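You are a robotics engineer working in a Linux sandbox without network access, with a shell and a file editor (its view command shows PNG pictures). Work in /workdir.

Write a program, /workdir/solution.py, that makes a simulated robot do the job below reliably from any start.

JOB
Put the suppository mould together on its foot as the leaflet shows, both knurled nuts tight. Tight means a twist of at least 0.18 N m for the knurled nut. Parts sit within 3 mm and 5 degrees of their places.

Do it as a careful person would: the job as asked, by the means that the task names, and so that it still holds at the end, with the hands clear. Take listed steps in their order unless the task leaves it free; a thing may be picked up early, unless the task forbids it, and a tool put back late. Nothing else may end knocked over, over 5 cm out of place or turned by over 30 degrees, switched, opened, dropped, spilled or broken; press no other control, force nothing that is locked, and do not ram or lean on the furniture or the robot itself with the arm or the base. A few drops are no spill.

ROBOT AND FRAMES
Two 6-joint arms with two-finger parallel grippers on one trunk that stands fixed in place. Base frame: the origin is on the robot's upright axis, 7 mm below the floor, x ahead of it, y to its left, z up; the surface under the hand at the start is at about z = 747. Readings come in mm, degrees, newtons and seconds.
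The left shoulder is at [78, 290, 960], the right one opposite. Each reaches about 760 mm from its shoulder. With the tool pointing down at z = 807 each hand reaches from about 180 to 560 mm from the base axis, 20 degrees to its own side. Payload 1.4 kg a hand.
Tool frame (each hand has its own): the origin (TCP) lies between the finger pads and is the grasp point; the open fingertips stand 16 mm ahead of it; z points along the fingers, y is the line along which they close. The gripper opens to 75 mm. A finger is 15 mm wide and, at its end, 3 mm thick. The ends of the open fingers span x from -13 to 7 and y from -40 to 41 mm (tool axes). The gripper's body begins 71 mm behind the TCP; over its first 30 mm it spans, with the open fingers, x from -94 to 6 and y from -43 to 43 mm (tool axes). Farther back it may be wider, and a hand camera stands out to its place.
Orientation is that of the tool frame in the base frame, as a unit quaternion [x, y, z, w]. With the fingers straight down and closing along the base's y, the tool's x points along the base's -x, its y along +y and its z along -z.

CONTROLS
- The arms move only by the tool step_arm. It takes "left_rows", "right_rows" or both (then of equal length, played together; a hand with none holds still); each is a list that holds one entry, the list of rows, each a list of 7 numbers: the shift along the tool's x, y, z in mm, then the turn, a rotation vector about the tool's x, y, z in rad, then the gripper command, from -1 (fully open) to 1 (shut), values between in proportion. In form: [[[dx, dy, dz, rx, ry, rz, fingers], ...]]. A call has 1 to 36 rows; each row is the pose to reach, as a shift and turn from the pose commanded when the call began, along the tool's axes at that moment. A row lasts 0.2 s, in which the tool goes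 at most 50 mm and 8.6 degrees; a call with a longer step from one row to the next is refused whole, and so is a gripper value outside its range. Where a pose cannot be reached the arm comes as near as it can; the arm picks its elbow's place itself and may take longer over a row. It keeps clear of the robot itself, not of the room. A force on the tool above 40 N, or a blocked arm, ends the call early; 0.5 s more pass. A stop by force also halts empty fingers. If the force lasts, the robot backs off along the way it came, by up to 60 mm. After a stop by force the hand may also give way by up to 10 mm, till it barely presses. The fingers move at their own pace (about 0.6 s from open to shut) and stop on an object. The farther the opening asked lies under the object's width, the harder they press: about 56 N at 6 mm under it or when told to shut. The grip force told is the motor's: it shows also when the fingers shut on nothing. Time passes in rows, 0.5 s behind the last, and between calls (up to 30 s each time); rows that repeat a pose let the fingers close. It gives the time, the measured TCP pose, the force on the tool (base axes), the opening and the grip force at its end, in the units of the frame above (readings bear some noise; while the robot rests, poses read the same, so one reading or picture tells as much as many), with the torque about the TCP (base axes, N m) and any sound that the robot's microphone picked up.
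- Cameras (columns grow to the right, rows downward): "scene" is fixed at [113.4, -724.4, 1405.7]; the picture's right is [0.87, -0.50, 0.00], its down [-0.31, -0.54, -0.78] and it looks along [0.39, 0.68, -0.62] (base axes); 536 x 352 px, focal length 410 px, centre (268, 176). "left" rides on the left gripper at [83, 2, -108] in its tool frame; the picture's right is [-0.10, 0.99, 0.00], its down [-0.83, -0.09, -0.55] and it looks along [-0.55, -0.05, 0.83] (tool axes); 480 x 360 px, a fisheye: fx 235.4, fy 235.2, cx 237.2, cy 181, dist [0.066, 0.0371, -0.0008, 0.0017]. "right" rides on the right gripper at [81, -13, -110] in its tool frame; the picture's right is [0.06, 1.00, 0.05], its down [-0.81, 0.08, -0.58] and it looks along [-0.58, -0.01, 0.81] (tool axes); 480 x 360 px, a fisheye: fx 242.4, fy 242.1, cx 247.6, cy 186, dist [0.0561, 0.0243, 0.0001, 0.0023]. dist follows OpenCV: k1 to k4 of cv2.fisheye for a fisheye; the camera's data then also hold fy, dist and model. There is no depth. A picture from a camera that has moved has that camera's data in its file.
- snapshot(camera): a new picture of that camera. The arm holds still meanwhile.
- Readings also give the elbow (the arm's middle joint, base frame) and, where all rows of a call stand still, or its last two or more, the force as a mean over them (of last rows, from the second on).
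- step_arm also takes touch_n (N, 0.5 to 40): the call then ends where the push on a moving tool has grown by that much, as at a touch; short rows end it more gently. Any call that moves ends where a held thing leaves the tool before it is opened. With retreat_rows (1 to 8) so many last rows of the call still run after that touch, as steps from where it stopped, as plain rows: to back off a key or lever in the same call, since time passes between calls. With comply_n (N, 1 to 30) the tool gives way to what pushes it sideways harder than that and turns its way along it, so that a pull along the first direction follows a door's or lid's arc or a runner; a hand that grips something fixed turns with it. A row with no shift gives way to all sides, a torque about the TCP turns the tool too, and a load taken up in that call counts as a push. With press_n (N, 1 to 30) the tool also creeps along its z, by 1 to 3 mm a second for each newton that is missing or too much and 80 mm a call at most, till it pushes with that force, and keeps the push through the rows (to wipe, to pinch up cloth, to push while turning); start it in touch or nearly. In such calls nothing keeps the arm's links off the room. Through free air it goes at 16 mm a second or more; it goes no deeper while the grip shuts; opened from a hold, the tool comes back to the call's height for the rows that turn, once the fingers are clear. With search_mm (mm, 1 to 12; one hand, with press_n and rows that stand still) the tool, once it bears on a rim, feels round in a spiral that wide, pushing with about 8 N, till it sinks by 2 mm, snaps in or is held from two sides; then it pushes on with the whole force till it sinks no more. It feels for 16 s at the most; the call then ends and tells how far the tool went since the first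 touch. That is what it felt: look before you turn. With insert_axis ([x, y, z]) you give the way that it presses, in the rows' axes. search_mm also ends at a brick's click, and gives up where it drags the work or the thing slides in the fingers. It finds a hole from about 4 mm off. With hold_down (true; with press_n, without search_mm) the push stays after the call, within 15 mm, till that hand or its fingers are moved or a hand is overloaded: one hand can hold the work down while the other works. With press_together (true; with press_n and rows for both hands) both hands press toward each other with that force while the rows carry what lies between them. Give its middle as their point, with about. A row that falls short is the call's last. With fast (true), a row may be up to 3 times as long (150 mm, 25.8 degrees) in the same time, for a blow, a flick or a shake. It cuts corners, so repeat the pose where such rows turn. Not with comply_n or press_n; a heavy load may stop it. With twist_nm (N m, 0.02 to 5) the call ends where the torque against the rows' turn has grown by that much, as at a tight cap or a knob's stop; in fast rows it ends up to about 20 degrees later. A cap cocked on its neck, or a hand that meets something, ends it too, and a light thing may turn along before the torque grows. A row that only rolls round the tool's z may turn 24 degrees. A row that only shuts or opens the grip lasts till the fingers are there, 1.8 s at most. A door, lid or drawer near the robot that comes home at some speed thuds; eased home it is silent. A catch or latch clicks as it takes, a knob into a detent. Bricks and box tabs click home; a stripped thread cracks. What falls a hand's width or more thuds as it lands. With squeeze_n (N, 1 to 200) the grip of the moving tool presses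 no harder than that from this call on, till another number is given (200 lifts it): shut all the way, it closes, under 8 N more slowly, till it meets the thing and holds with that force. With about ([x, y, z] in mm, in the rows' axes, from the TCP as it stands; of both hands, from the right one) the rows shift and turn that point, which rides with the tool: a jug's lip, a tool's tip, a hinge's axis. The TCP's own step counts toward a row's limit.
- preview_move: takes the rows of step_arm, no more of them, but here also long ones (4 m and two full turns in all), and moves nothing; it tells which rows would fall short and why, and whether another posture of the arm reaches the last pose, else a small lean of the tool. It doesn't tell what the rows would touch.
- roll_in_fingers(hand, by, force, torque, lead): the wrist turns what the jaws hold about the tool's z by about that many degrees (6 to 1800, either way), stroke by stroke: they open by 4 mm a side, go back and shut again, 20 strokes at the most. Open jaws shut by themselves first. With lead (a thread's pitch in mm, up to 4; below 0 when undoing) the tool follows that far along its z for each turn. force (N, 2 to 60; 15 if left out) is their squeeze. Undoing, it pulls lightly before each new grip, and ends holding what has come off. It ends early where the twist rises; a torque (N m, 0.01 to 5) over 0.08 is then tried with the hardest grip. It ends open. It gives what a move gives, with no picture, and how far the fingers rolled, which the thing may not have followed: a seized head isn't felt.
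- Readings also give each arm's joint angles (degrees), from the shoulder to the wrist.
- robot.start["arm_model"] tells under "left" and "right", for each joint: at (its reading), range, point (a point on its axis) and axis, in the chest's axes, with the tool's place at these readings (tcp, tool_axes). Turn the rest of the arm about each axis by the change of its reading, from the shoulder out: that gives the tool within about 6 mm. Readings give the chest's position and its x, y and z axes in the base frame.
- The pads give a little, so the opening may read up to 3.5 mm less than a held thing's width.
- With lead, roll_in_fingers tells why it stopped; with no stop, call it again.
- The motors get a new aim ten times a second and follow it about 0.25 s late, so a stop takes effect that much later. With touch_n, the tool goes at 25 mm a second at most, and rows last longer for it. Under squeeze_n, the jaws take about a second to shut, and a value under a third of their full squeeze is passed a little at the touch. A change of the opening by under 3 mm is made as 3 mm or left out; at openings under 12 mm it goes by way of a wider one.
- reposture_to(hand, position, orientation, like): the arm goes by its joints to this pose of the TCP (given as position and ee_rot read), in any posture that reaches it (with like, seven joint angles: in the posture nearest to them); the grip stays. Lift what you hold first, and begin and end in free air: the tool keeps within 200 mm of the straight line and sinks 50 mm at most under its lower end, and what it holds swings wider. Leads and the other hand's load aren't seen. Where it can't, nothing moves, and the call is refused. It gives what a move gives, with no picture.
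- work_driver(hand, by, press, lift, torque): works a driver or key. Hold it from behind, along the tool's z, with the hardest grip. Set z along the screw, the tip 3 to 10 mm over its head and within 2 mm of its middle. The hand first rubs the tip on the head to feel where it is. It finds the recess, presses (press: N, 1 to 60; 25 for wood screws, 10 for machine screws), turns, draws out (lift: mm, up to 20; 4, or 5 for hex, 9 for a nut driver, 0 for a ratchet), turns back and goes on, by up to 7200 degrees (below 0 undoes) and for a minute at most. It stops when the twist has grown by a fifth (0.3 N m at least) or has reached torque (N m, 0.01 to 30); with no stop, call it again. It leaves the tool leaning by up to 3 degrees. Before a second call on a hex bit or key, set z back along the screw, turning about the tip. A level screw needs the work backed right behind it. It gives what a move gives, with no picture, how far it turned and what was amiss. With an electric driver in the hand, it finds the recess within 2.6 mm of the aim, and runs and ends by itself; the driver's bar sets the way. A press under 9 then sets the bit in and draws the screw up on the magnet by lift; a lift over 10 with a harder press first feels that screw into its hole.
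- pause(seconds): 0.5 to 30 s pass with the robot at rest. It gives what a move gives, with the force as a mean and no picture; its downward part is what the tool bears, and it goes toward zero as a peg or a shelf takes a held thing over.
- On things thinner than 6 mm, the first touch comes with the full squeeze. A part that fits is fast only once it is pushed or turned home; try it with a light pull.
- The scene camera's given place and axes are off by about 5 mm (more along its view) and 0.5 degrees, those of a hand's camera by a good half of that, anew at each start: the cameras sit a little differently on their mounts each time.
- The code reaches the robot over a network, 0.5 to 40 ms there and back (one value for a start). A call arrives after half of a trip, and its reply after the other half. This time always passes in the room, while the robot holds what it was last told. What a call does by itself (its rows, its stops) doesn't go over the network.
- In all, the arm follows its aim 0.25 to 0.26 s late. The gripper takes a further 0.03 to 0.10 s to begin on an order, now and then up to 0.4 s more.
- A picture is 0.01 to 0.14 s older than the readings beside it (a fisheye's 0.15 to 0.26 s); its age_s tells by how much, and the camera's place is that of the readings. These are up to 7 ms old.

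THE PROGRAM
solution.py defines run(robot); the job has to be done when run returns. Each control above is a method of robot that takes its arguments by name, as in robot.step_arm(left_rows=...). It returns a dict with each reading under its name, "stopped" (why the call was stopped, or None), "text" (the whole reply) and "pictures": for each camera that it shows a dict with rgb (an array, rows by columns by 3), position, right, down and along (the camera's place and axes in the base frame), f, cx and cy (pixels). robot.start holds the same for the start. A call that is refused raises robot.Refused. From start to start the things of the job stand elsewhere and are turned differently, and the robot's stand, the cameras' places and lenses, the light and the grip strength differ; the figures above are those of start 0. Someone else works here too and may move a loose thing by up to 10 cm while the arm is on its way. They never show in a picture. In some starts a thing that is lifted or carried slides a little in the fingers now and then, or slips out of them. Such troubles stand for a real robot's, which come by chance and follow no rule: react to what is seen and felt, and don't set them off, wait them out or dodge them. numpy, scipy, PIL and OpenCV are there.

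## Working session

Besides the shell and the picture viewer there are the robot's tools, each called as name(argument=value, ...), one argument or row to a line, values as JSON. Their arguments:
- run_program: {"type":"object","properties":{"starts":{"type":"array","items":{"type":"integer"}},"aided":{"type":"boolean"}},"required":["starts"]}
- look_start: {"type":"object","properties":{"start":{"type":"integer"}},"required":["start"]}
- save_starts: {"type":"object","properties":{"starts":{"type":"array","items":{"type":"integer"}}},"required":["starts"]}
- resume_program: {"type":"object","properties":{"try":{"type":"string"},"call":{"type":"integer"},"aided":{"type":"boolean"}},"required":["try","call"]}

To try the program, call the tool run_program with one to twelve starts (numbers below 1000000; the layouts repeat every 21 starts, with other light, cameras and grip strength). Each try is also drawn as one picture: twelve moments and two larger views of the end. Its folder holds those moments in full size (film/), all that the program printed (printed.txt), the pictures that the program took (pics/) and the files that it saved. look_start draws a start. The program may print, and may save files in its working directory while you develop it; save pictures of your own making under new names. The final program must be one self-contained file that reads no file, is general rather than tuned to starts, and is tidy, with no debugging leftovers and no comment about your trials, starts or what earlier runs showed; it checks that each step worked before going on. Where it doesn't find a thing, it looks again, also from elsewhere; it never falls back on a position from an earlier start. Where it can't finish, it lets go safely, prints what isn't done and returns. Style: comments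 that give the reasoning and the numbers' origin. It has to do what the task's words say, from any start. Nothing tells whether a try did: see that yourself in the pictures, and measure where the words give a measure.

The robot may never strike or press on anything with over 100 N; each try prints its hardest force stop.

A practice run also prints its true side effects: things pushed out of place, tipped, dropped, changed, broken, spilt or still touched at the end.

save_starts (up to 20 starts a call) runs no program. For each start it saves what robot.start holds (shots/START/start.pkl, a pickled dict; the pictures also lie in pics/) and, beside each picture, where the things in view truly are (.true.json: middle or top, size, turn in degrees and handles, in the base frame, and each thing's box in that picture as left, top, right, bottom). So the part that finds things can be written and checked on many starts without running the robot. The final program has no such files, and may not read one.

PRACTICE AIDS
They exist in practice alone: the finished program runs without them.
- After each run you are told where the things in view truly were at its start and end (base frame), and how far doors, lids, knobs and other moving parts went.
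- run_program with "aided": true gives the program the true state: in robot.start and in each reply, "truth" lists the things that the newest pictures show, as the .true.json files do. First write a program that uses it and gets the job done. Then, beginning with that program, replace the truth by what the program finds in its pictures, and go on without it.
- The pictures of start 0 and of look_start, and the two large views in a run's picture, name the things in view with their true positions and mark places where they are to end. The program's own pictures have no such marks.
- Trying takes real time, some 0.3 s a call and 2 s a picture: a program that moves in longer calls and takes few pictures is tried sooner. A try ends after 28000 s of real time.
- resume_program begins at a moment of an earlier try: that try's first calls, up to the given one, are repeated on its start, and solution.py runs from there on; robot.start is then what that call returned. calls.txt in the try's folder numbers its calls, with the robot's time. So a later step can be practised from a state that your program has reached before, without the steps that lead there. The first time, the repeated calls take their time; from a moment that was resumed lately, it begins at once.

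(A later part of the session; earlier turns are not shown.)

```bash
cd /workdir && cat src/j_grips.py src/k_handle.py
```

```text
# ----------------------------------------------------------------------------------------------
# Planning: which hand takes a part how, where it changes grips, and how far things are drawn near
# ----------------------------------------------------------------------------------------------

FLOAT = 1.5                             # how far the fingertips stay above what a part lies on
# Per kind: the height of the point to hold, the widths along its y and x there (None: too wide),
# the height for the fingertips when it stands upright, and the squeeze.
HANDLES = {**{name: (0, (44, None), FLOAT, 200) for name in PLATES},
           "lid": (20, (11, 30), 12.5, 15),             # thin plastic, by its knob
           "nut": (23, (28.3, 28.3), 17.0, 200),        # by the flange, above the head of the pin beside it
           "guide pin": (44.8, (15.8, None), PIN_SHAFT + 2.5, 200)}
SHAFT_HANDLE = 14.0         # from its tip, where a pin is taken whose head is hemmed in
RIM_HANDLE = 9.4, (35, None)            # an overturned lid is taken across its long sides
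STRADDLE = 52.0                         # and set up by fingers so far apart
IN_MOULD = -1               # in place of the number of a way of lying
UPRIGHT_REACH = 450.0       # from a shoulder: the hand can point straight down there at any turn of the wrist
LEANING_REACH = 715.0
PULL = 40.0                 # the length of one pull, after which the thing is looked at again


@functools.cache
def grips(kind, way, scale):
    """The ways to take a part that lies in that way, or stands in the mould; T is the tool's pose in the part's frame.
    A lean gives reach: up to 41 degrees before the camera is at the table, 30 the other way before the body is."""
    height, widths, lowest, squeeze = HANDLES[kind.name]
    if kind.name == "lid" and way > 0:
        height, widths = RIM_HANDLE
    lying = np.eye(4) if way == IN_MOULD else pose(kind.ways[way][:3, :3], kind.ways[way][:3, 3] * scale)
    turns = range(0, 360, 20 if kind.period(lying) == 1 else 90 if widths[1] else 180)
    askew = (kind.period(lying) == 360) * {"nut": 22, "guide pin": 35}.get(kind.name, 0)   # on their sides they are also held aslant
    handles = [(height, widths, skew, abs(skew) / 12) for skew in {0, -askew, askew}]
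    if kind.name == "guide pin" and askew:
        handles += [(SHAFT_HANDLE, (7.5, None), skew, 3 + abs(skew) / 12) for skew in (0, -25, 25)]
    found = []
    for turn, (height, widths, skew, cost), lean in itertools.product(turns, handles, (0, 10, 20, 30, 36, 41, -15, -30)):
        if height == SHAFT_HANDLE and (turn, lean) == (0, -30):       # the fingers' backs would meet on the head
            continue
        R = rz(turn + skew) @ ry(-lean) @ DOWN
        # Leaning back, the fingers stand on their heels, and it is there that they reach lowest.
        p = apply(lying, height * scale * Z) - R @ (PAD + bool(askew) * min(lean, 0) / 9 * X)
        p[2] = (lowest * scale if lying[2, 2] > .9 else FLOAT) + max(lean / 60, -lean / 25) - (finger_points(0) @ R[2]).min()
        p[2] -= FLOAT * (height == SHAFT_HANDLE)
        found.append(SimpleNamespace(T=inv(lying) @ pose(R, p), way=way, lean=lean, skew=skew, squeeze=squeeze, cost=cost,
                                     width=scale * widths[1 if widths[1] and turn % 180 else 0]))
    return found


def suits(kind, grip):
    """Whether a part can be fitted from this grip. A nut is turned by the wrist, so it has to be on its axis.
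    A pin is held with its tip towards the camera, and as nearly along the fingers as it can be picked up."""
    if kind.name == "nut":
        return angle_between(grip.T[:3, 2], -Z) < 5
    return kind.name != "guide pin" or not grip.cost and grip.T[2, 0] < .1 and angle_between(grip.T[:3, 2], -Z) < 60


def tumbles(kind, way):
    """By how many quarter turns a way of lying is off the usual one."""
    return round(angle(inv(kind.ways[0]) @ kind.ways[way]) / 90)


def stances(kind, grip, scale):
    """The ways in which a part can be put down from a grip, each with its pose over the table's origin. Leaning
    the hand over from one side to the other turns it by nearly a quarter, and it tips the rest by itself:
    a nut comes back onto its hub from 25 degrees. Being taller, it also lets the hand lean farther."""
    leans, slack = (-42, 50) if kind.name == "nut" else (-30, 41), 30 if kind.name == "guide pin" else 15
    now = max(grip.way, 0)
    for way, lying in enumerate(kind.ways):
        if way == now:
            spins = [0]
        else:
            spins = np.array([90, -90]) - heading(grip.T[:3, 1]) if tumbles(kind, way) < tumbles(kind, now) else []
        for spin in spins:
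            tool = lying @ pose(rz(spin)) @ grip.T
            lean = heading(-tool[2, 2::-2])
            excess = lean - np.clip(lean, *leans)
            if abs(excess) < slack and abs(tool[2, 1]) < .2:
                R = (tool @ pose(ry(excess)) @ inv(grip.T))[:3, :3]
                yield way, pose(R, -scale * np.r_[(R @ kind.middle)[:2], (kind.hull @ R[2]).min()])


def reach(points, hands=SIDE):
    """The distance from the nearest of these shoulders."""
    return np.min([norm(np.asarray(points)[..., :2] - SHOULDER[hand][:2]) for hand in hands], 0)


def by_cost(plans):
    return sorted((plan for plan in plans if plan and plan.cost < np.inf), key=lambda plan: plan.cost)


def cheapest(plans):
    return next(iter(by_cost(plans)), None)


def longest_stroke(holds):
    """Of holds all round a nut, anticlockwise, the one from which the hand can turn it farthest."""
    costs = np.array([hold.cost for hold in holds])
    for i, hold in enumerate(holds):
        onward = list(itertools.takewhile(np.isfinite, np.roll(costs[::-1], i + 1)))
        hold.span = 360 / len(holds) * (len(onward) - 1)
        hold.cost = np.mean(onward) + 400 / hold.span if hold.span >= 100 else np.inf
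    return cheapest(holds)


def dragged(kind, T, point, way):
    """Where a thing on the mat ends up when a point of it is moved by way. Friction acts at about 0.6 of a
    plate's half-length, and farther out under the foot, which stands on its corners."""
    spread = (.8 if kind.name == "foot" else .6) * kind.hull[:, 0].max()
    for _ in range(4):
        r = T[:3, :3] @ point * [1, 1, 0]
        turn = (r[0] * way[1] - r[1] * way[0]) / 4 / (spread ** 2 + r @ r)
        T = shift(way / 4) @ turned_about(rz(np.degrees(turn)), T[:3, 3] + r) @ T
    return T


class Planner:
    def __init__(self, world, space):
        self.world, self.space = world, space
        self.chance, self.whim = np.random.default_rng(0), 0.0      # after a mishap other plans get their turn

    def choices(self, kind, way):
        return itertools.product(SIDE, grips(kind, way, round(self.world.scale, 2)))

    def hold(self, part, T, hand, grip, touched=(), rise=45):
        """The plan to have the hand round a part that is at T, opened less wide where room is short."""
        aloft = not touched and self.world.hull(part, T)[:, 2].min() > self.world.table + 8    # what it lies on is not in the way
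        for spare, doubt in ((18, 0), (9, 1)):
            cost = self.space.strain(hand, shift(3 * aloft * Z) @ T @ grip.T, grip.width + spare, touched, [part], rise) + doubt
            if cost < np.inf:
                break
        cost += abs(grip.lean) / 60 + grip.cost + self.whim * self.chance.random()
        return SimpleNamespace(cost=cost, hand=hand, grip=grip, opening=grip.width + spare, T=T)

    def holds(self, part, T=None):
        if part.holder in SIDE:
            return [SimpleNamespace(cost=0, hand=part.holder, grip=SimpleNamespace(**{**vars(part.grip), "T": inv(part.T)}))]
        T = self.world.frame(part) if T is None else T
        way, touched = (IN_MOULD, self.world.mould()) if part.holder is self.world.foot else (part.kind.way(T), ())
        return by_cost(self.hold(part, T, hand, grip, touched) for hand, grip in self.choices(part.kind, way))

    def fittings(self, part, place, choices=None):
        """For each grip from which a part can be brought to its place on the foot, the best plan for that."""
        world, found = self.world, []
        rise = max(35.0, (STUD_TOP - place[2]) * world.scale + 25)
        seats = [world.frame(world.foot) @ pose(rz(turn), place * world.scale)
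                 for turn in range(0, 360, 20 if part.kind.round else 180)]
        for hand, grip in choices or self.choices(part.kind, 0):
            if suits(part.kind, grip):
                holds = [self.hold(part, T, hand, grip, world.mould(), rise) for T in seats]
                found.append(longest_stroke(holds) if part.name == "nut" else cheapest(holds))
        return by_cost(found)

    def carry(self, part, T, puts):
        """The best plan to take a part at T for one of these puts."""
        takes = [self.hold(part, T, put.hand, put.grip) for put in puts] if part.kind.way(T) == 0 else []
        return cheapest(SimpleNamespace(cost=take.cost + put.cost, take=take, put=put) for take, put in zip(takes, puts))

    def toppling(self, lid, T):
        """The best plan to tip an overturned lid at T over a long edge. The open fingers, leaning like a shovel, go
        in under the plate on both sides of the knob, raise it and push it over; a level push would only slide it."""
        world, plans = self.world, []
        edges = apply(T, world.scale * np.array([[0, -18.85, 9], [0, 18.85, 9]]))
        for hand, side in itertools.product(SIDE, (-1, 1)):
            along = side * unit(np.cross(Z, T[:3, 0]))
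            R = rz(heading(-along)) @ ry(30) @ DOWN
            start = pose(R, edges[np.argmax(edges @ (Z - along))] - 7 * along - 12 * Z - R @ FINGERTIP)
            ways = [10 * along, 28 * along + 13 * Z, 50 * along + 10 * Z]
            if along @ T[:3, 2] < .3 and self.space.room(world.hull(lid, T) + 30 * along, [lid]) > 5:
                cost = self.space.strain(hand, start, STRADDLE, [lid]) + self.whim * self.chance.random()
                cost += self.space.strain(hand, shift(ways[-1]) @ start, STRADDLE, gone=[lid])
                plans.append(SimpleNamespace(cost=cost, hand=hand, T=inv(T) @ start, ways=ways))
        return cheapest(plans)

    def onward(self, part, way, T, fittings):
        """The best plan to go on from a part that is put down at T: to fit it, or to set it up."""
        kind, T = part.kind, self.world.resting(part.kind, T)
        if way == 0:
            return self.carry(part, T, fittings[:8])
        if part.name == "lid":
            return self.toppling(part, T)
        return cheapest(self.hold(part, T, hand, grip) for hand, grip in self.choices(kind, way)
                        if any(other != way for other, _ in stances(kind, grip, self.world.scale)))

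    def relay(self, part, fittings, keep_off=()):
        """The plan to take a part and put it down elsewhere, as nearly in its usual way as can be."""
        moves = [(take, *stance) for take in self.holds(part) for stance in stances(part.kind, take.grip, self.world.scale)]
        for off in range(3):
            best = [move for hand in SIDE for move in
                    [m for m in moves if m[0].hand == hand and tumbles(part.kind, m[1]) == off][:5]]
            if best and (plan := self.deposit(part, best, fittings, keep_off)):
                return plan
        return None

    def deposit(self, part, moves, fittings, keep_off):
        """The best of these moves to a free place from which the work can go on, or failing that to one within easy reach."""
        world = self.world
        spots = np.mgrid[220:560:20, -700:700:20, 0:1].reshape(3, -1).T + world.table * Z
        crowd = np.vstack([world.hull(p)[::3] for p in world.parts if p.holder and p is not part] + list(keep_off))
        free = np.minimum(norm(spots[:, None, :2] - crowd[:, :2]).min(1), self.space.fixed(spots))
        takes = [take for take, _, _ in moves]
        unease = sum(abs(reach(spots, {plan.hand for plan in plans}) - 380) / 100 for plans in (takes, fittings or takes))
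        unease += 2 * ramp(free, 80, 25) + norm(spots - world.middle(part)) / 1000 + 100 * (free < 25)
        unease += 2 * ramp(self.space.fixed(spots), 150, 60)     # what is moved from there can still be taken
        best = None
        for tried in range(40):
            spot = spots[unease.argmin()]
            unease[norm(spots - spot) < 35] = np.inf
            for turn in range(0, 360, 30):
                puts = [self.hold(part, pose(rz(turn), spot) @ stance, take.hand, take.grip) for take, _, stance in moves]
                plan = cheapest(SimpleNamespace(cost=take.cost + put.cost, take=take, put=put, way=way)
                                for (take, way, _), put in zip(moves, puts))
                if not plan:
                    continue
                hull = world.hull(part, plan.put.T)
                room = min([self.space.room(hull, [part])] + [norm(hull[:, None, :2] - off[:, :2]).min() for off in keep_off])
                if room > 14:
                    onward = fittings and self.onward(part, plan.way, plan.put.T, fittings)
                    plan.cost += 2 * ramp(room, 30, 14) + ramp(self.space.fixed(hull).min(), 110, 30)
                    plan.cost += onward.cost if onward else 10 * bool(fittings) + tried / 10
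                    best = cheapest([best, plan])
            if best and best.cost < best.take.cost + 1 + tried / 5:
                break
        return best

    def hindrance(self, plans, part=None):
        """A loose part, other than this one, without which plans() would find something."""
        for other in self.world.parts:
            if other.holder == "table" and other.name in HANDLES and other is not part:
                other.holder = None
                freed = plans()
                other.holder = "table"
                if freed and self.holds(other):
                    return other
        return None

    def shut_in(self):
        """A small part that can be taken now, but hardly once the plates are on the foot."""
        world = self.world
        plates = [(plate, plate.holder, plate.T) for name in PLATES for plate in world.named(name)]
        loose = [part for part in world.parts if part.holder == "table" and part.name in HANDLES.keys() - PLATES.keys()]
        for (plate, _, _), z in zip(plates, PLATE_LEVELS):
            plate.holder, plate.T = world.foot, shift(z * world.scale * Z)
        later = [min((hold.cost for hold in self.holds(part)), default=np.inf) for part in loose]
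        for plate, holder, T in plates:
            plate.holder, plate.T = holder, T
        return next((part for part, cost in zip(loose, later)
                     if cost > 2 and any(hold.cost < cost - .5 for hold in self.holds(part))), None)

    # ---- dragging ----------------------------------------------------------------------------

    def pulls(self, part, T):
        """The points by which a thing can be moved, each with a way: the foot by a stud in any direction,
        a plate by pushing square on a long side."""
        scale = self.world.scale
        if part is self.world.foot:
            return [(scale * np.array([x, 0, 40]), PULL * rz(turn)[:, 0]) for x in (-STUD_X, STUD_X) for turn in range(0, 360, 30)]
        return [(scale * np.array([x, 22 * side, PLATES[part.name]]), -PULL * side * T[:3, 1])
                for x in (-75, -40, 0, 40, 75) for side in (-1, 1)]

    def grapple(self, part, point, way):
        """The best plan for one pull: the stud deep between the fingers, or the shut fingertips behind the plate."""
        world, plans = self.world, []
        at = apply(world.frame(part), point)
        for hand, lean, turn in itertools.product(SIDE, (0, 15, 28, 36, 42, 47, 52), (0, -15, 15, -30, 30, -50, 50, -85, 85)):
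            if reach(at, [hand]) > LEANING_REACH:
                continue
            outward = rz(180 if at[0] < PLATFORM[0] + 70 else heading(at - SHOULDER[hand]))    # or in under the platform's edge
            if part is world.foot:
                R, opening, run_up = outward @ rz(turn) @ ry(-lean) @ DOWN, 26, 0
                T = pose(R, at + 4 * R[:, 0])
            else:
                R, opening, run_up = outward @ ry(-lean) @ DOWN @ rz(turn), 0, 3
                T = pose(R, at - R @ FINGERTIP - 6 * Z - run_up * unit(way))
                while run_up < 40 and world.distance(part, apply(T, finger_points(0))).min() < 2.5:
                    T, run_up = shift(-unit(way)) @ T, run_up + 1
            cost = self.space.strain(hand, T, opening, [part]) + lean / 60 + run_up / 20 + self.whim * self.chance.random()
            if cost < np.inf and run_up < 40:
                cost += self.space.strain(hand, shift(way + run_up * unit(way)) @ T, opening, gone=[part])
                plans.append(SimpleNamespace(cost=cost, hand=hand, T=inv(world.frame(part)) @ T, opening=opening,
                                             point=point, way=way, run_up=run_up))
        return cheapest(plans)

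    def nudge(self, part):
        """The best plan to push a part that offers no grip: away from the foot, and to where there is more room."""
        world, hull, plans = self.world, self.world.hull(part), []
        for turn in range(0, 360, 30):
            along = rz(turn)[:, 0]
            now, soon, then = (self.space.room(hull + t * PULL * along, [part], 100) for t in (0, .3, 1))
            rear = hull[hull @ along < (hull @ along).min() + 10].mean(0)
            rear[2] = max(rear[2], world.table + 4) + 6
            if min(soon, then) > now - 1.5 and (plan := self.grapple(part, apply(inv(world.frame(part)), rear), PULL * along)):
                plan.cost -= (then - now) / 10 + 2 * along @ unit(world.middle(part) - world.middle(world.foot)) * (now < 10)
                plans.append(plan)
        return cheapest(plans)

    def shortfall(self, part, T):
        """By about how many mm a thing at T is too far away to be worked on."""
        if part is self.world.foot:
            return np.maximum(reach(apply(T, np.outer([-1, 0, 1], STUD_X * self.world.scale * X))) - UPRIGHT_REACH, 0) @ [1, .3, 1]
        tools = [(hand, T @ grip.T) for hand, grip in self.choices(part.kind, 0) if grip.lean in (0, 30)]
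        return max(0, min(reach(apply(U, -WRIST_TO_TCP), [hand]) - WRIST * U[:2, 2] @ unit(U[:2, 3] - SHOULDER[hand][:2])
                          for hand, U in tools) - UPRIGHT_REACH - WRIST_TO_TCP[0])

    def drag(self, part):
        """A* search for the pulls that bring a thing within reach. Gives the first pull, with the loose
        parts that have to be moved out of the way and the ground that all the pulls will sweep."""
        world = self.world
        others = [p for p in world.parts if p.holder == "table" and p is not part]
        hulls = [world.hull(p) for p in others]
        crowd, firsts = np.vstack(hulls), np.cumsum([0] + [len(hull) for hull in hulls[:-1]])
        half = part.kind.hull.max(0)[:2] * world.scale
        movable = functools.cache(lambda p: p.name in HANDLES and bool(self.holds(p)))

        def gaps(T):
            return np.minimum.reduceat(norm(np.maximum(abs(apply(inv(T), crowd)[:, :2]) - half, 0)), firsts)

        start, count, done = world.frame(part), itertools.count(), set()
        least, least_fixed = np.clip(gaps(start) - 1, 5, 14), min(self.space.fixed(world.hull(part)).min() - 1, 14)
        queue = [(0, next(count), 0, [start], None, frozenset())]
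        while queue and len(done) < 2500:
            _, _, cost, poses, first, cleared = heapq.heappop(queue)
            T = poses[-1]
            key = (*np.round(T[:2, 3] / 12), round(heading(T[:3, 0]) / 7))
            if key in done:
                continue
            done.add(key)
            if first and self.shortfall(part, T) == 0 and (part is world.foot or self.holds(part, T)):
                first.cleared, first.swept = cleared, np.vstack([world.hull(part, U)[::3] for U in poses])
                return first
            for point, way in self.pulls(part, T):
                U = dragged(part.kind, T, point, way)
                hit = {p for p, near in zip(others, gaps(U) < least) if near} - cleared
                if reach(apply(T, point)) > LEANING_REACH or not all(map(movable, hit)):
                    continue
                pull = first or self.grapple(part, point, way)
                if pull and self.space.fixed(world.hull(part, U)).min() > least_fixed:
                    total = cost + 1 + len(hit) + (0 if first else pull.cost / 5)
                    ahead = self.shortfall(part, U) / (1.2 * PULL) + (part is world.foot) * ramp(angle(inv(start) @ U), 25, 45)
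                    heapq.heappush(queue, (total + ahead, next(count), total, poses + [U], pull, cleared | hit))
        return None


# ----------------------------------------------------------------------------------------------
# Handling parts on the table
# ----------------------------------------------------------------------------------------------

class Handler(Mover):
    def behold(self, hand, part):
        """Makes sure that a part is where it should be. After setbacks a poorer sight of it will do."""
        view = self.look(hand)
        if part in view.missed and (part in view.seen or not part.holder):
            raise Mishap(f"the {part.name} has been moved")
        if part not in view.seen and (view.missed[part].verdict if part in view.missed else .45) < .56 - .04 * min(self.setbacks, 4):
            raise Mishap(f"the {part.name} is not where it was")
        return view

    def reach_for(self, hand, part, T, opening):
        """Brings the open hand to the pose T in the part's frame, looking twice on the way down."""
        world = self.world
        self.travel(hand, self.posture(hand, shift(45 * Z) @ world.frame(part) @ T), opening)
        world.unsettle(part, 1.0, 1.0)
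        self.behold(hand, part)
        self.settle(hand, shift(25 * Z) @ world.frame(part) @ T, within=2.5)
        self.behold(hand, part)
        self.glide(hand, shift(3 * Z) @ world.frame(part) @ T)
        self.settle(hand, world.frame(part) @ T, within=1.2, tries=3, size=1.5)
        if norm(gap(world.frame(part) @ T, world.tool(hand))[:3]) > 6:
            raise Mishap(f"the hand does not get down to the {part.name}")

    def lift(self, hand, height=45):
        self.glide(hand, shift(height * Z) @ self.world.tool(hand))

    def grasp(self, hand, part, grip):
        opening = self.fingers(hand, 0, grip.squeeze)
        note("  shut", opening, grip.width)  #DEV
        if not -5 < opening - grip.width < 3 + abs(grip.skew) / 8:
            if part.holder == "table":
                self.world.lose(part)
            raise Mishap(f"the {part.name} is not between the fingers")

    def release(self, hand, opening):
        """Lets go. The joints are commanded to where they are, or the hand would spring away."""
        self.trim[hand] = np.zeros(6)
        self.command(hand, [self.arms.q(hand) - DROOP])
        self.fingers(hand, min(opening, FULLY_OPEN))

    def take(self, part, take):
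        world, hand, grip = self.world, take.hand, take.grip
        note("pick", hand, part.name, grip.lean, grip.skew, "way", grip.way)  #DEV
        self.reach_for(hand, part, grip.T, take.opening)
        self.grasp(hand, part, grip)
        world.unsettle(part, 1.0, 2.0 + abs(grip.skew) / 2)
        self.look(hand)
        # The pads centre the part and square it up; where it sits between them was just seen.
        d = gap(inv(world.tool(hand)) @ world.frame(part), inv(grip.T))
        note("  in hand", d[:3], np.degrees(d[3:]))  #DEV
        held = nudged(inv(grip.T), d if grip.skew else d * [1, 0, 1, 0, 1, 0])
        world.put(part, hand, world.tool(hand) @ held, [.6, .3, .6], [.5, 1.0, .3], PAD)
        part.grip = grip

    def pick(self, part, take):
        """Takes a part and lifts it, off the studs if need be."""
        world = self.world
        top = world.frame(world.foot)[2, 3] + STUD_TOP * world.scale * (part.holder is world.foot)
        self.take(part, take)
        self.lift(take.hand, max(45, top + 25 - world.hull(part)[:, 2].min()))
        self.look(take.hand)

    def lower(self, part, T, push=0.0, size=2.0):
        """Lowers a held part to T with a fading shake and bears down on it. Where nothing holds it up, it sinks
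        some 4 mm more for each newton; the push is scaled to the posture to keep it so. Gives how far above T it ends."""
        hand = part.holder
        q = self.posture(hand, T @ inv(part.T))
        give = (forward(hand, q + lead(hand, q, Z)) - forward(hand, q))[2, 3]
        self.move(hand, shaken(self.arms.q(hand), q, size), -push * np.clip(3.5 / give, .5 if part.kind.round else 1, 2.5) * Z)
        d = gap(self.world.frame(part), T)
        note("  lower", d[:3], np.degrees(d[3:]), self.arms.reply[hand + "_ft_force"], give)  #DEV
        return d[2]

    def set_down(self, part, put):
        world, hand = self.world, put.hand
        note("set down", part.name, put.T[:3, 3])  #DEV
        tool = put.T @ put.grip.T
        self.travel(hand, self.posture(hand, shift(45 * Z) @ tool))
        self.look(hand)
        if angle(part.T @ put.grip.T) > 6 + abs(put.grip.skew):
            raise Mishap(f"the {part.name} has turned in the fingers")
        T = tool @ part.T
        T = shift((world.table - world.hull(part, T)[:, 2].min()) * Z) @ T
        self.glide(hand, shift(10 * Z) @ T @ inv(part.T))
        self.lower(part, T, 1.0, 1.2)
        self.release(hand, put.opening)
        world.lay(part, world.frame(part), 1.5, 4)
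        self.lift(hand)
        self.behold(hand, part)

    def topple(self, lid, plan):
        """Tips an overturned lid over. How it comes to lie has to be seen anew."""
        note("topple", plan.hand, lid.kind.way(lid.T), plan.cost)  #DEV
        self.reach_for(plan.hand, lid, plan.T, STRADDLE)
        for way in plan.ways:
            self.glide(plan.hand, shift(way) @ self.world.frame(lid) @ plan.T, 1.5)
            note("  lag", gap(self.world.tool(plan.hand), shift(way) @ self.world.frame(lid) @ plan.T)[:3] @ np.c_[unit(way * [1, 1, 0]), Z])  #DEV
        self.world.lose(lid)
        self.lift(plan.hand)

    def haul(self, hand, way, force):
        """Drags what the hand has hold of by the vector way. The arm is so soft that it has to lead by
        centimetres, so the pull is adjusted stage by stage to how far it has stayed behind."""
        start, stages = self.world.tool(hand), 1 + int(norm(way) / 14)
        self.trim[hand] = np.zeros(6)
        for stage in range(1, stages + 7):
            goal = shift(way * min(stage / stages, 1)) @ start
            self.move(hand, shaken(self.arms.q(hand), self.posture(hand, goal), 1.0, 3, 6), force)
            lag = gap(goal, self.world.tool(hand))[:3]
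            note("  haul", force, lag)  #DEV
            if stage >= stages and lag @ unit(way) < 6:
                break
            force = force + .1 * np.clip(lag, -15, 15) * [1, 1, 0]
        return gap(self.world.tool(hand), start)[:3] * [1, 1, 0]

    def pull(self, part, plan):
        world, hand = self.world, plan.hand
        note("pull", hand, part.name, plan.point, plan.way, "lean", angle_between(plan.T[:3, 2], -Z), plan.run_up)  #DEV
        self.reach_for(hand, part, plan.T, plan.opening)
        if part is world.foot and not 4 < self.fingers(hand, 0, 200) < 11:
            raise Mishap("the stud is not between the fingers")
        # The foot takes about 10 N lengthwise and half that when one end swings; a fingertip has to bear down on a plate.
        T, along = world.frame(part), unit(plan.way)
        force = (5 + 4 * (along @ T[:3, 0]) ** 2) * along - Z if part is world.foot else 3 * along - 2.5 * Z
        moved = self.haul(hand, plan.way + plan.run_up * along, force) - plan.run_up * along
        world.lay(part, dragged(part.kind, T, plan.point, moved), 3 + plan.run_up / 3, 1)
        world.doubt(part, 0, [0, 0, 6], apply(part.T, plan.point))
        T = world.frame(part)  #DEV
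        self.release(hand, plan.opening)
        self.lift(hand)
        self.behold(hand, part)
        note("  moved", moved, "surprise", gap(world.frame(part), T)[[0, 1, 5]] * [1, 1, 57])  #DEV
```

```bash
cd /workdir && cat src/f_world.py
```

```text
# ----------------------------------------------------------------------------------------------
# What is where: one Kalman filter over the parts' poses and the errors in the arms' readings
# ----------------------------------------------------------------------------------------------

# An arm's hidden errors (degrees, mm): mean and spread over many bundle adjustments of its pictures.
ARM_ERRORS = {"zero": ([0] * 6, [.4, .7, .6, 2.0, 1.6, 2.0]),          # the joints' zero points
              "stand": ([0, 0, 0, 0, -.5, 0], [8, 3, 3, .3, .5, .3]),  # shift and turn of the shoulder
              "mount": ([0] * 6, [2.8, 2.8, 2.8, .3, .3, .3]),         # shift and turn of the camera
              "drift": ([0] * 6, [.18, .1, .1, .15, .15, .15])}        # backlash and flex; they change as the arm moves
MIDPLANE = shift([0, .5, 0])            # the fingers meet half a millimetre beside the TCP
PLATFORM = (172, 435, 895)              # front, sides and top of the robot's own platform
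# Its top in strips, narrow enough to stay convex in a fisheye.
PLATFORM_TOP = [np.array(list(itertools.product((0, PLATFORM[0] - 4), (y, y + 58), [PLATFORM[2] - 5])), float)
                for y in range(-PLATFORM[1], PLATFORM[1], 58)]


class Part:
    """One thing of the kit. Its pose T is relative to its holder: "table", a hand or the foot; None if lost."""

    def __init__(self, kind, slot):
        self.kind, self.name, self.slot = kind, kind.name, slot
        self.holder, self.T, self.grip = None, np.eye(4), None


class World:
    def __init__(self, arms):
        self.arms = arms
        self.x, self.spread = np.zeros(0), np.zeros(0)
        self.scale_slot, self.table_slot = self.reserve([1.0], [.04]), self.reserve([741.0], [7.0])
        self.arm_slots = {hand: {name: self.reserve(*e) for name, e in ARM_ERRORS.items()} for hand in SIDE}
        self.parts = [Part(kind, self.reserve([0] * 6, [0] * 6)) for kind in KINDS.values() for _ in range(kind.count)]
        self.P = np.diag(self.spread ** 2)
        self.foot = self.parts[0]
        self.state = arms.state()
        self.mounts = {}
        for hand in SIDE:
            picture = arms.robot.start["pictures"][hand]
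            axes = Rotation.from_matrix(np.c_[picture["right"], picture["down"], picture["along"]]).as_matrix()
            self.mounts[hand] = inv(reading(arms.robot.start, hand) @ MIDPLANE) @ pose(axes, picture["position"])

    def reserve(self, mean, spread):
        self.x, self.spread = np.r_[self.x, mean], np.r_[self.spread, spread]
        return np.arange(len(self.x) - len(mean), len(self.x))

    def named(self, name):
        return [part for part in self.parts if part.name == name]

    @property
    def scale(self):
        return self.x[self.scale_slot[0]]

    @property
    def table(self):
        return self.x[self.table_slot[0]]

    # ---- frames ------------------------------------------------------------------------------

    def error(self, hand, name):
        return self.x[self.arm_slots[hand][name]]

    def stand(self, hand):
        e = self.error(hand, "stand")
        return shift(e[:3]) @ turned_about(rot(np.radians(e[3:])), SHOULDER[hand])

    def joint_error(self, hand):
        return self.error(hand, "zero") + self.error(hand, "drift")

    def tool(self, hand, q=None):
        """Where the tool truly is, now or at the joint readings q."""
        q = self.state[hand].q if q is None else q
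        return self.stand(hand) @ forward(hand, q + self.joint_error(hand)) @ MIDPLANE

    def posture(self, hand, T):
        """The joint readings at which the tool truly is at T; None beyond the arm's length."""
        q = joints(hand, inv(self.stand(hand)) @ T @ inv(MIDPLANE))
        return None if q is None else q - self.joint_error(hand)

    def camera(self, hand):
        e = self.error(hand, "mount")
        return self.tool(hand) @ nudged(self.mounts[hand], np.r_[e[:3], np.radians(e[3:])])

    def frame(self, holder):
        if isinstance(holder, Part):
            return self.frame(holder.holder) @ nudged(holder.T, self.x[holder.slot])
        return self.tool(holder) if holder in SIDE else shift(self.table * Z)

    def hull(self, part, T=None):
        return apply(self.frame(part) if T is None else T, part.kind.hull * self.scale)

    def middle(self, part):
        return apply(self.frame(part), part.kind.middle * self.scale)

    def mould(self):
        return [part for part in self.parts if self.foot in (part, part.holder)]

    def distance(self, part, points):
        return part.kind.shape.distance(apply(inv(self.frame(part)), points) / self.scale) * self.scale

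    def slots_of(self, holder):
        if isinstance(holder, Part):
            return np.r_[holder.slot, self.slots_of(holder.holder)]
        return np.concatenate(list(self.arm_slots[holder].values())) if holder in SIDE else self.table_slot

    def sensitivity(self, frame, holder):
        """How frame(holder) shifts and turns with each entry of the state."""
        T, J = frame(holder), np.zeros((6, len(self.x)))
        for i in self.slots_of(holder):
            self.x[i] += 1e-4
            J[:, i] = gap(frame(holder), T) / 1e-4
            self.x[i] -= 1e-4
        return J

    # ---- changes -----------------------------------------------------------------------------

    def follow(self, state):
        """Takes over the arms' readings. What is known of the drift fades over some 15 degrees of motion."""
        for hand in SIDE:
            moved, slot = norm(state[hand].q - self.state[hand].q), self.arm_slots[hand]["drift"]
            kept = np.exp(-moved / 15 - .1 * min(moved, 1))
            self.x[slot] *= kept
            self.P[slot] *= kept
            self.P[:, slot] *= kept
            self.P[slot, slot] += (1 - kept ** 2) * self.spread[slot] ** 2
        self.state = state

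    def put(self, part, holder, T, mm, degrees, pivot=None):
        """Notes that a part is now held by holder at about T (base frame)."""
        part.holder, part.T, self.x[part.slot] = holder, inv(self.frame(holder)) @ T, 0
        self.P[part.slot], self.P[:, part.slot] = 0, 0
        self.doubt(part, mm, degrees, pivot)

    def doubt(self, part, mm, degrees, pivot=None):
        """Notes that a part may have shifted and turned so much, along and about its holder's axes."""
        pivot = apply(part.T, part.kind.middle) if pivot is None else pivot
        spread = np.diag(np.r_[np.broadcast_to(mm, 3), np.radians(np.broadcast_to(degrees, 3))])
        spread[:3, 3:] = np.cross(spread[3:, 3:], part.T[:3, 3] - pivot).T
        self.P[np.ix_(part.slot, part.slot)] += spread @ spread.T

    def resting(self, kind, T):
        """The pose on the table below T, in the nearest of the ways in which that kind of part can lie."""
        way = kind.ways[kind.way(T)]
        level = 2 if abs(way[2, 2]) < .9 else 0
        R = rz(heading(T[:3, level]) - heading(way[:3, level])) @ way[:3, :3]
        origin = apply(T, kind.middle * self.scale) - R @ kind.middle * self.scale
        return pose(R, [*origin[:2], self.table + way[2, 3] * self.scale])

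    def lay(self, part, T, mm, degrees):
        """Notes that a part lies on the table at about T."""
        T = self.resting(part.kind, T)
        self.put(part, "table", T, [mm, mm, .15], [.05, .05, degrees if part.kind.period(T) > 1 else 0])

    def lose(self, part):
        """Notes that a part is gone. Its pose still tells where to begin the search."""
        part.T, part.holder = inv(self.frame("table")) @ self.frame(part), None

    def unsettle(self, part, mm, degrees):
        """Notes that a part may have slid so far on whatever it lies on."""
        self.doubt(part, [mm, mm, 0], [0, 0, degrees if part.kind.period(part.T) > 1 else 0])

    def jolt(self, part):
        """Notes that a part may have slid in the fingers, stuck on its way down, or been brushed aside."""
        if part.holder in SIDE:
            self.doubt(part, [4, .3, 4], [1, 8, 1], PAD)
        elif part.holder == "table":
            self.unsettle(part, 5, 10)
        elif part.name not in PLATES or part is self.mould()[-1]:
            self.doubt(part, [.5, .5, 4], [1.5, 1.5, .3])

    # ---- looking -----------------------------------------------------------------------------

    def others(self, part):
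        return [(p.kind.shape, self.frame(p)) for p in self.parts if p.holder and p is not part]

    def relative(self, view, holder):
        """How a frame as seen from the view's camera, and the scale, change with each entry of the state."""
        G = np.vstack([self.sensitivity(self.frame, holder) - view.sensitivity, np.eye(len(self.x))[self.scale_slot]])
        G[:3] -= np.cross(view.sensitivity[3:].T, self.frame(holder)[:3, 3] - view.eye).T
        return G

    def absorb(self, fit):
        PG = self.P @ fit.G.T
        gain = PG @ np.linalg.inv(np.eye(7) + fit.information @ fit.G @ PG)
        self.x += gain @ fit.pull
        self.P -= gain @ fit.information @ PG.T
        self.P = (self.P + self.P.T) / 2
        self.fold()

    def fold(self):
        for part in self.parts:
            part.T, self.x[part.slot] = nudged(part.T, self.x[part.slot]), 0

    def examine(self, view, part, reach=25):
        """The fit of a part where it is believed to be, with a verdict from 0 to 1 on whether it is there."""
        view.camera = self.camera(view.hand)
        others, G = self.others(part), self.relative(view, part)
        fit = view.fit(part.kind.shape, self.frame(part), self.scale, G @ self.P @ G.T, others, reach)
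        if fit:
            likeness = view.likeness(part.kind, fit.T, fit.scale, others)
            fit.G, fit.verdict = G, fit.support * ramp(likeness, .1, .6) * ramp(fit.surprise, 12, 6)
        return fit

    def view(self, hand, picture):
        view = View(picture, hand, self.state)
        self.stage(view)
        for h, arm in self.state.items():
            for hull in finger_hulls(arm.opening) + HAND_BODY + (HAND_CAMERA if h != hand else []):
                view.paint(view.clear, apply(self.tool(h), hull), 0, 3)
        for strip in PLATFORM_TOP:
            view.paint(view.clear, strip, 0, 1)
        return view

    def stage(self, view):
        self.follow(view.state)
        view.camera, view.sensitivity = self.camera(view.hand), self.sensitivity(self.camera, view.hand)

    def measure_mount(self, hand, picture):
        """The open fingers are in every picture, and they tell how the camera sits on its bracket."""
        view = View(picture, hand, self.state)
        self.stage(view)
        G = self.relative(view, hand)
        G[6] = 0                # the fingers do not share the kit's scale
        fit = view.fit(FingerOutline(self.state[hand].opening), self.tool(hand), 1.0, G @ self.P @ G.T)
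        fit.G = G
        if fit.support > .5:
            self.absorb(fit)
        return fit.support > .5

    def track(self, view):
        """Refines all that the view shows. The clearest fits go first and narrow the search for the rest.
        view.seen gets the parts found in their places, view.missed the near ones that should have been."""
        self.stage(view)
        view.seen, view.missed = {}, {}
        view.fits = {}  #DEV
        for needed in (.88, .56):
            for part in self.parts:
                fit = part.holder and part not in view.seen and self.examine(view, part)
                view.fits[part] = fit or view.fits.get(part)  #DEV
                if not fit or fit.share < .28 and fit.size < 40:
                    continue
                near = norm(fit.T[:3, 3] - view.eye) < 300
                if near and needed < .8 and fit.verdict < .8:
                    fit = self.reconsider(view, part, fit)
                    view.fits[part] = fit  #DEV
                if fit.verdict > needed - .06 * part.kind.round:
                    self.absorb(fit)
                    view.seen[part] = fit
                elif near and needed < .8 and fit.share > .45:
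                    view.missed[part] = fit
        if self.foot in view.missed and any(part in view.seen for part in self.mould()):
            view.seen[self.foot] = view.missed.pop(self.foot)
        view.camera = self.camera(view.hand)

    def reconsider(self, view, part, poor):
        """A poor fit is given up for a clearly better one nearby."""
        P = self.P.copy()
        self.jolt(part)
        fit = self.examine(view, part)
        if fit and fit.verdict > max(poor.verdict + .15, .7) and fit.size > .7 * poor.size:
            note("  jolted", part.name, poor.verdict, fit.verdict, gap(fit.T, self.frame(part)) * [1, 1, 1, 57, 57, 57])  #DEV
            return fit
        self.P = P
        return poor

    def vacated(self, view, part):
        """Whether the view shows plain mat where a missed part was."""
        points = apply(self.frame(part), next(iter(part.kind.probes.values())) * self.scale)
        return view.missed[part].support < .45 and np.mean(np.prod(view.colour("mat", points), 0)) > .5

    def sightings(self, view, part, needed):
        """The fits of a lost part anywhere on the table, away from the parts that are known."""
        self.stage(view)
        kind, last, fits = part.kind, part.T, []
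        step = 3 if kind.round else 5
        spots = np.mgrid[130:900:step, -800:700:step, 0:1].reshape(3, -1).T + self.table * Z
        spots = spots[norm(spots - view.eye) < 600]
        for other in self.parts:
            if other.holder == "table":
                near = np.flatnonzero(abs(spots[:, 1] - other.T[1, 3]) < other.kind.radius + 15)
                spots = np.delete(spots, near[self.distance(other, spots[near] + 8 * Z) < 3], 0)
        for T in [self.frame(part)] + [T for way in kind.ways for T in view.candidates(kind, way, spots, self.scale)]:
            self.lay(part, T, 100, 20)
            fits.append(self.examine(view, part, reach=8))
        fits = list(filter(None, fits))
        for fit in fits:
            fit.view, fit.camera = view, view.camera
            fit.merit = fit.size * (fit.verdict - needed + .05) * (1 if kind.way(fit.T) or part.grip else 1.5)
        part.holder, part.T = None, last
        return [fit for fit in fits if fit.verdict > needed and (fit.share > .7 or fit.share > .4 and fit.size > 50)]

    def discover(self, views, parts, needed=.75):
        """Looks for lost parts in these views; the clearest sighting of each counts."""
        for name in KINDS:
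            lost = [part for part in parts if part.name == name and not part.holder]
            found = [fit for view in views for fit in self.sightings(view, lost[0], needed)] if lost else []
            while lost and found:
                best = max(found, key=lambda fit: fit.merit)
                middle = apply(best.T, KINDS[name].middle)
                found = [fit for fit in found if norm(apply(fit.T, KINDS[name].middle) - middle) > 22]
                part = min(lost, key=lambda p: norm(p.T[:2, 3] - best.T[:2, 3]))
                turn = 180 * (part is self.foot and best.T[:3, 0] @ part.T[:3, 0] < 0)    # its ends keep their names
                self.stage(best.view)
                self.lay(part, best.T @ pose(rz(turn)), 100, 20)
                fit = self.examine(best.view, part, reach=8)
                if fit and fit.verdict > needed - .05:
                    self.absorb(fit)
                    best.view.seen[part] = fit
                    lost.remove(part)
                else:
                    part.holder = None

    def guesses(self, views, part):
        """Poses in space, round where a part was lost, that have its colours in all views; random ones climb
        towards them. A colour counts less where a known part accounts for it."""
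        kind, chance, terms = part.kind, np.random.default_rng(0), []
        pivot = next(iter(kind.probes.values())).mean(0) * self.scale
        for view, (colour, probes) in itertools.product(views, kind.probes.items()):
            colour, worth = colour.replace("metal", "light"), np.ones_like(view.clear)      # off the mat, only its shine tells
            for other in self.parts:
                if other.holder:
                    view.paint(worth, self.hull(other), .6 if colour in other.kind.probes else 1, 1)
            fits = cv2.GaussianBlur(np.where(view.clear, view.colours[colour] * worth / 255, .6), (0, 0), 2)
            terms.append((view, fits, probes * self.scale - pivot))

        def merits(p, R):
            fit = [sample(fits, view.project(p[:, None] + probes @ R.transpose(0, 2, 1))).mean(1) for view, fits, probes in terms]
            return np.mean(fit, 0) * (p[:, 2] > self.table + 4)

        p = np.r_[part.T[:2, 3], self.table] + chance.uniform([-110, -110, 5], [110, 110, 95], (30000, 3))
        R = part.T[:3, :3] @ rot(chance.normal(0, [.6, .15, .4] if part.name in PLATES else 2, p.shape))
        best = np.argsort(-merits(p, R))[:1500]
        p, R, merit = p[best], R[best], 0
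        for mm in np.geomspace(12, 1, 120):
            q, S = p + chance.normal(0, mm / 2, p.shape), R @ rot(chance.normal(0, mm / np.ptp(kind.hull, axis=0)[[1, 0, 0]], p.shape))
            better = (new := merits(q, S)) > merit
            p[better], R[better], merit = q[better], S[better], np.maximum(new, merit)
        return [pose(R[i], p[i] - R[i] @ pivot) for i in np.argsort(-merit)[:300:3] if merit[i] > .65]

    def consensus(self, views, part, T):
        """Lays a part's edges on one view after the other, starting from T."""
        spread, others, fits = np.diag([4, 4, 4, .2, .2, .2, 0]) ** 2, self.others(part), {}
        for view in views:
            fit = view.fit(part.kind.shape, T, self.scale, spread, others, 4)
            if fit and fit.share > .25:
                T, fits[view] = fit.T, fit
                fit.verdict = fit.support * ramp(view.likeness(part.kind, T, self.scale, others), .1, .6)
                spread = np.linalg.solve(np.eye(7) + spread @ fit.information, spread) + np.diag([1, 1, 1, .03, .03, .03, 0]) ** 2
        return SimpleNamespace(T=T, verdict=sum(fit.verdict for fit in fits.values()) / max(len(fits), 2),
                               merit=sum(fit.size * fit.verdict ** 3 for fit in fits.values()))

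    def triangulate(self, views, part, needed):
        """Looks in several close views for a part that has fallen on or against others."""
        kind = part.kind
        guesses = self.guesses(views, part) + [shift(-depth * Z) @ self.frame(part) for depth in range(0, 100, 5)]
        found = sorted((self.consensus(views, part, T) for T in guesses), key=lambda fit: -fit.merit)
        best = max((self.consensus(views * 2, part, fit.T) for fit in found[:8]), key=lambda fit: fit.merit)
        T = best.T
        note("  triangulated", part.name, best.verdict, apply(inv(self.frame(self.foot)) @ T, kind.middle).round(), angle_between(T[:3, 2], Z))  #DEV
        if best.verdict < needed:
            return
        if part.name in PLATES and T[2, 2] < 0:
            T = T @ turned_about(rx(180), kind.middle * self.scale)
        flat = self.resting(kind, T)
        if kind.round:
            T = pose(aligned(flat[:3, 2], T[:3, 2]) @ flat[:3, :3], T[:3, 3])
        if norm(self.hull(part, T) - self.hull(part, flat)).max() < 4.5:
            self.lay(part, T, 2, 3)
        else:
            self.put(part, "table", T, 2, 3)

    def calibrate(self, views):
        """The first estimate. The readings are degrees off, too far for the filter to begin from, so the
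        large parts are found in each view by itself, and the arms' errors are adjusted till the views agree."""
        seen = []
        for part in self.parts[:4]:
            fits = [max(found, key=lambda fit: fit.merit) for view in views if (found := self.sightings(view, part, .75))]
            groups = [[f for f in fits if norm(f.T[:3, 3] - fit.T[:3, 3]) < 70] for fit in fits]
            group = max(groups, key=lambda g: sum(fit.merit for fit in g), default=[])
            seen += [(part, fit) for fit in sorted(group, key=lambda fit: fit.merit)]
        for part, fit in seen:
            self.lay(part, fit.T, 100, 20)
        free = np.flatnonzero(np.diag(self.P))
        drift = np.concatenate([slots["drift"] for slots in self.arm_slots.values()])
        prior, mean = np.linalg.inv(self.P[np.ix_(free, free)]), self.x[free]
        for tolerance in (3000, 1000, 300, 100, 30, 20):
            H, b = prior.copy(), prior @ (mean - self.x[free])
            for part, fit in seen:
                self.stage(fit.view)
                T, G = fit.view.camera @ inv(fit.camera) @ fit.T, self.relative(fit.view, part)
                if T[:3, 0] @ self.frame(part)[:3, 0] < 0:
                    T = T @ pose(rz(180))
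                error = np.r_[gap(T, self.frame(part)), fit.scale - self.scale]
                turn = block_diag(*[fit.view.camera[:3, :3] @ fit.camera[:3, :3].T] * 2, 1)
                W = turn @ fit.information @ turn.T
                W = np.linalg.solve(np.eye(7) + W @ (G[:, drift] * self.spread[drift] ** 2) @ G[:, drift].T, W)
                W /= 1 + error @ W @ error / tolerance
                G[:, drift] = 0
                H += G[:, free].T @ W @ G[:, free]
                b += G[:, free].T @ W @ error
            self.x[free] += np.linalg.solve(H, b)
        # The same pictures go through the filter next, so most of the certainty is given back.
        self.P[np.ix_(free, free)] = np.linalg.inv(prior + (H - prior) / 20)
        self.fold()
```

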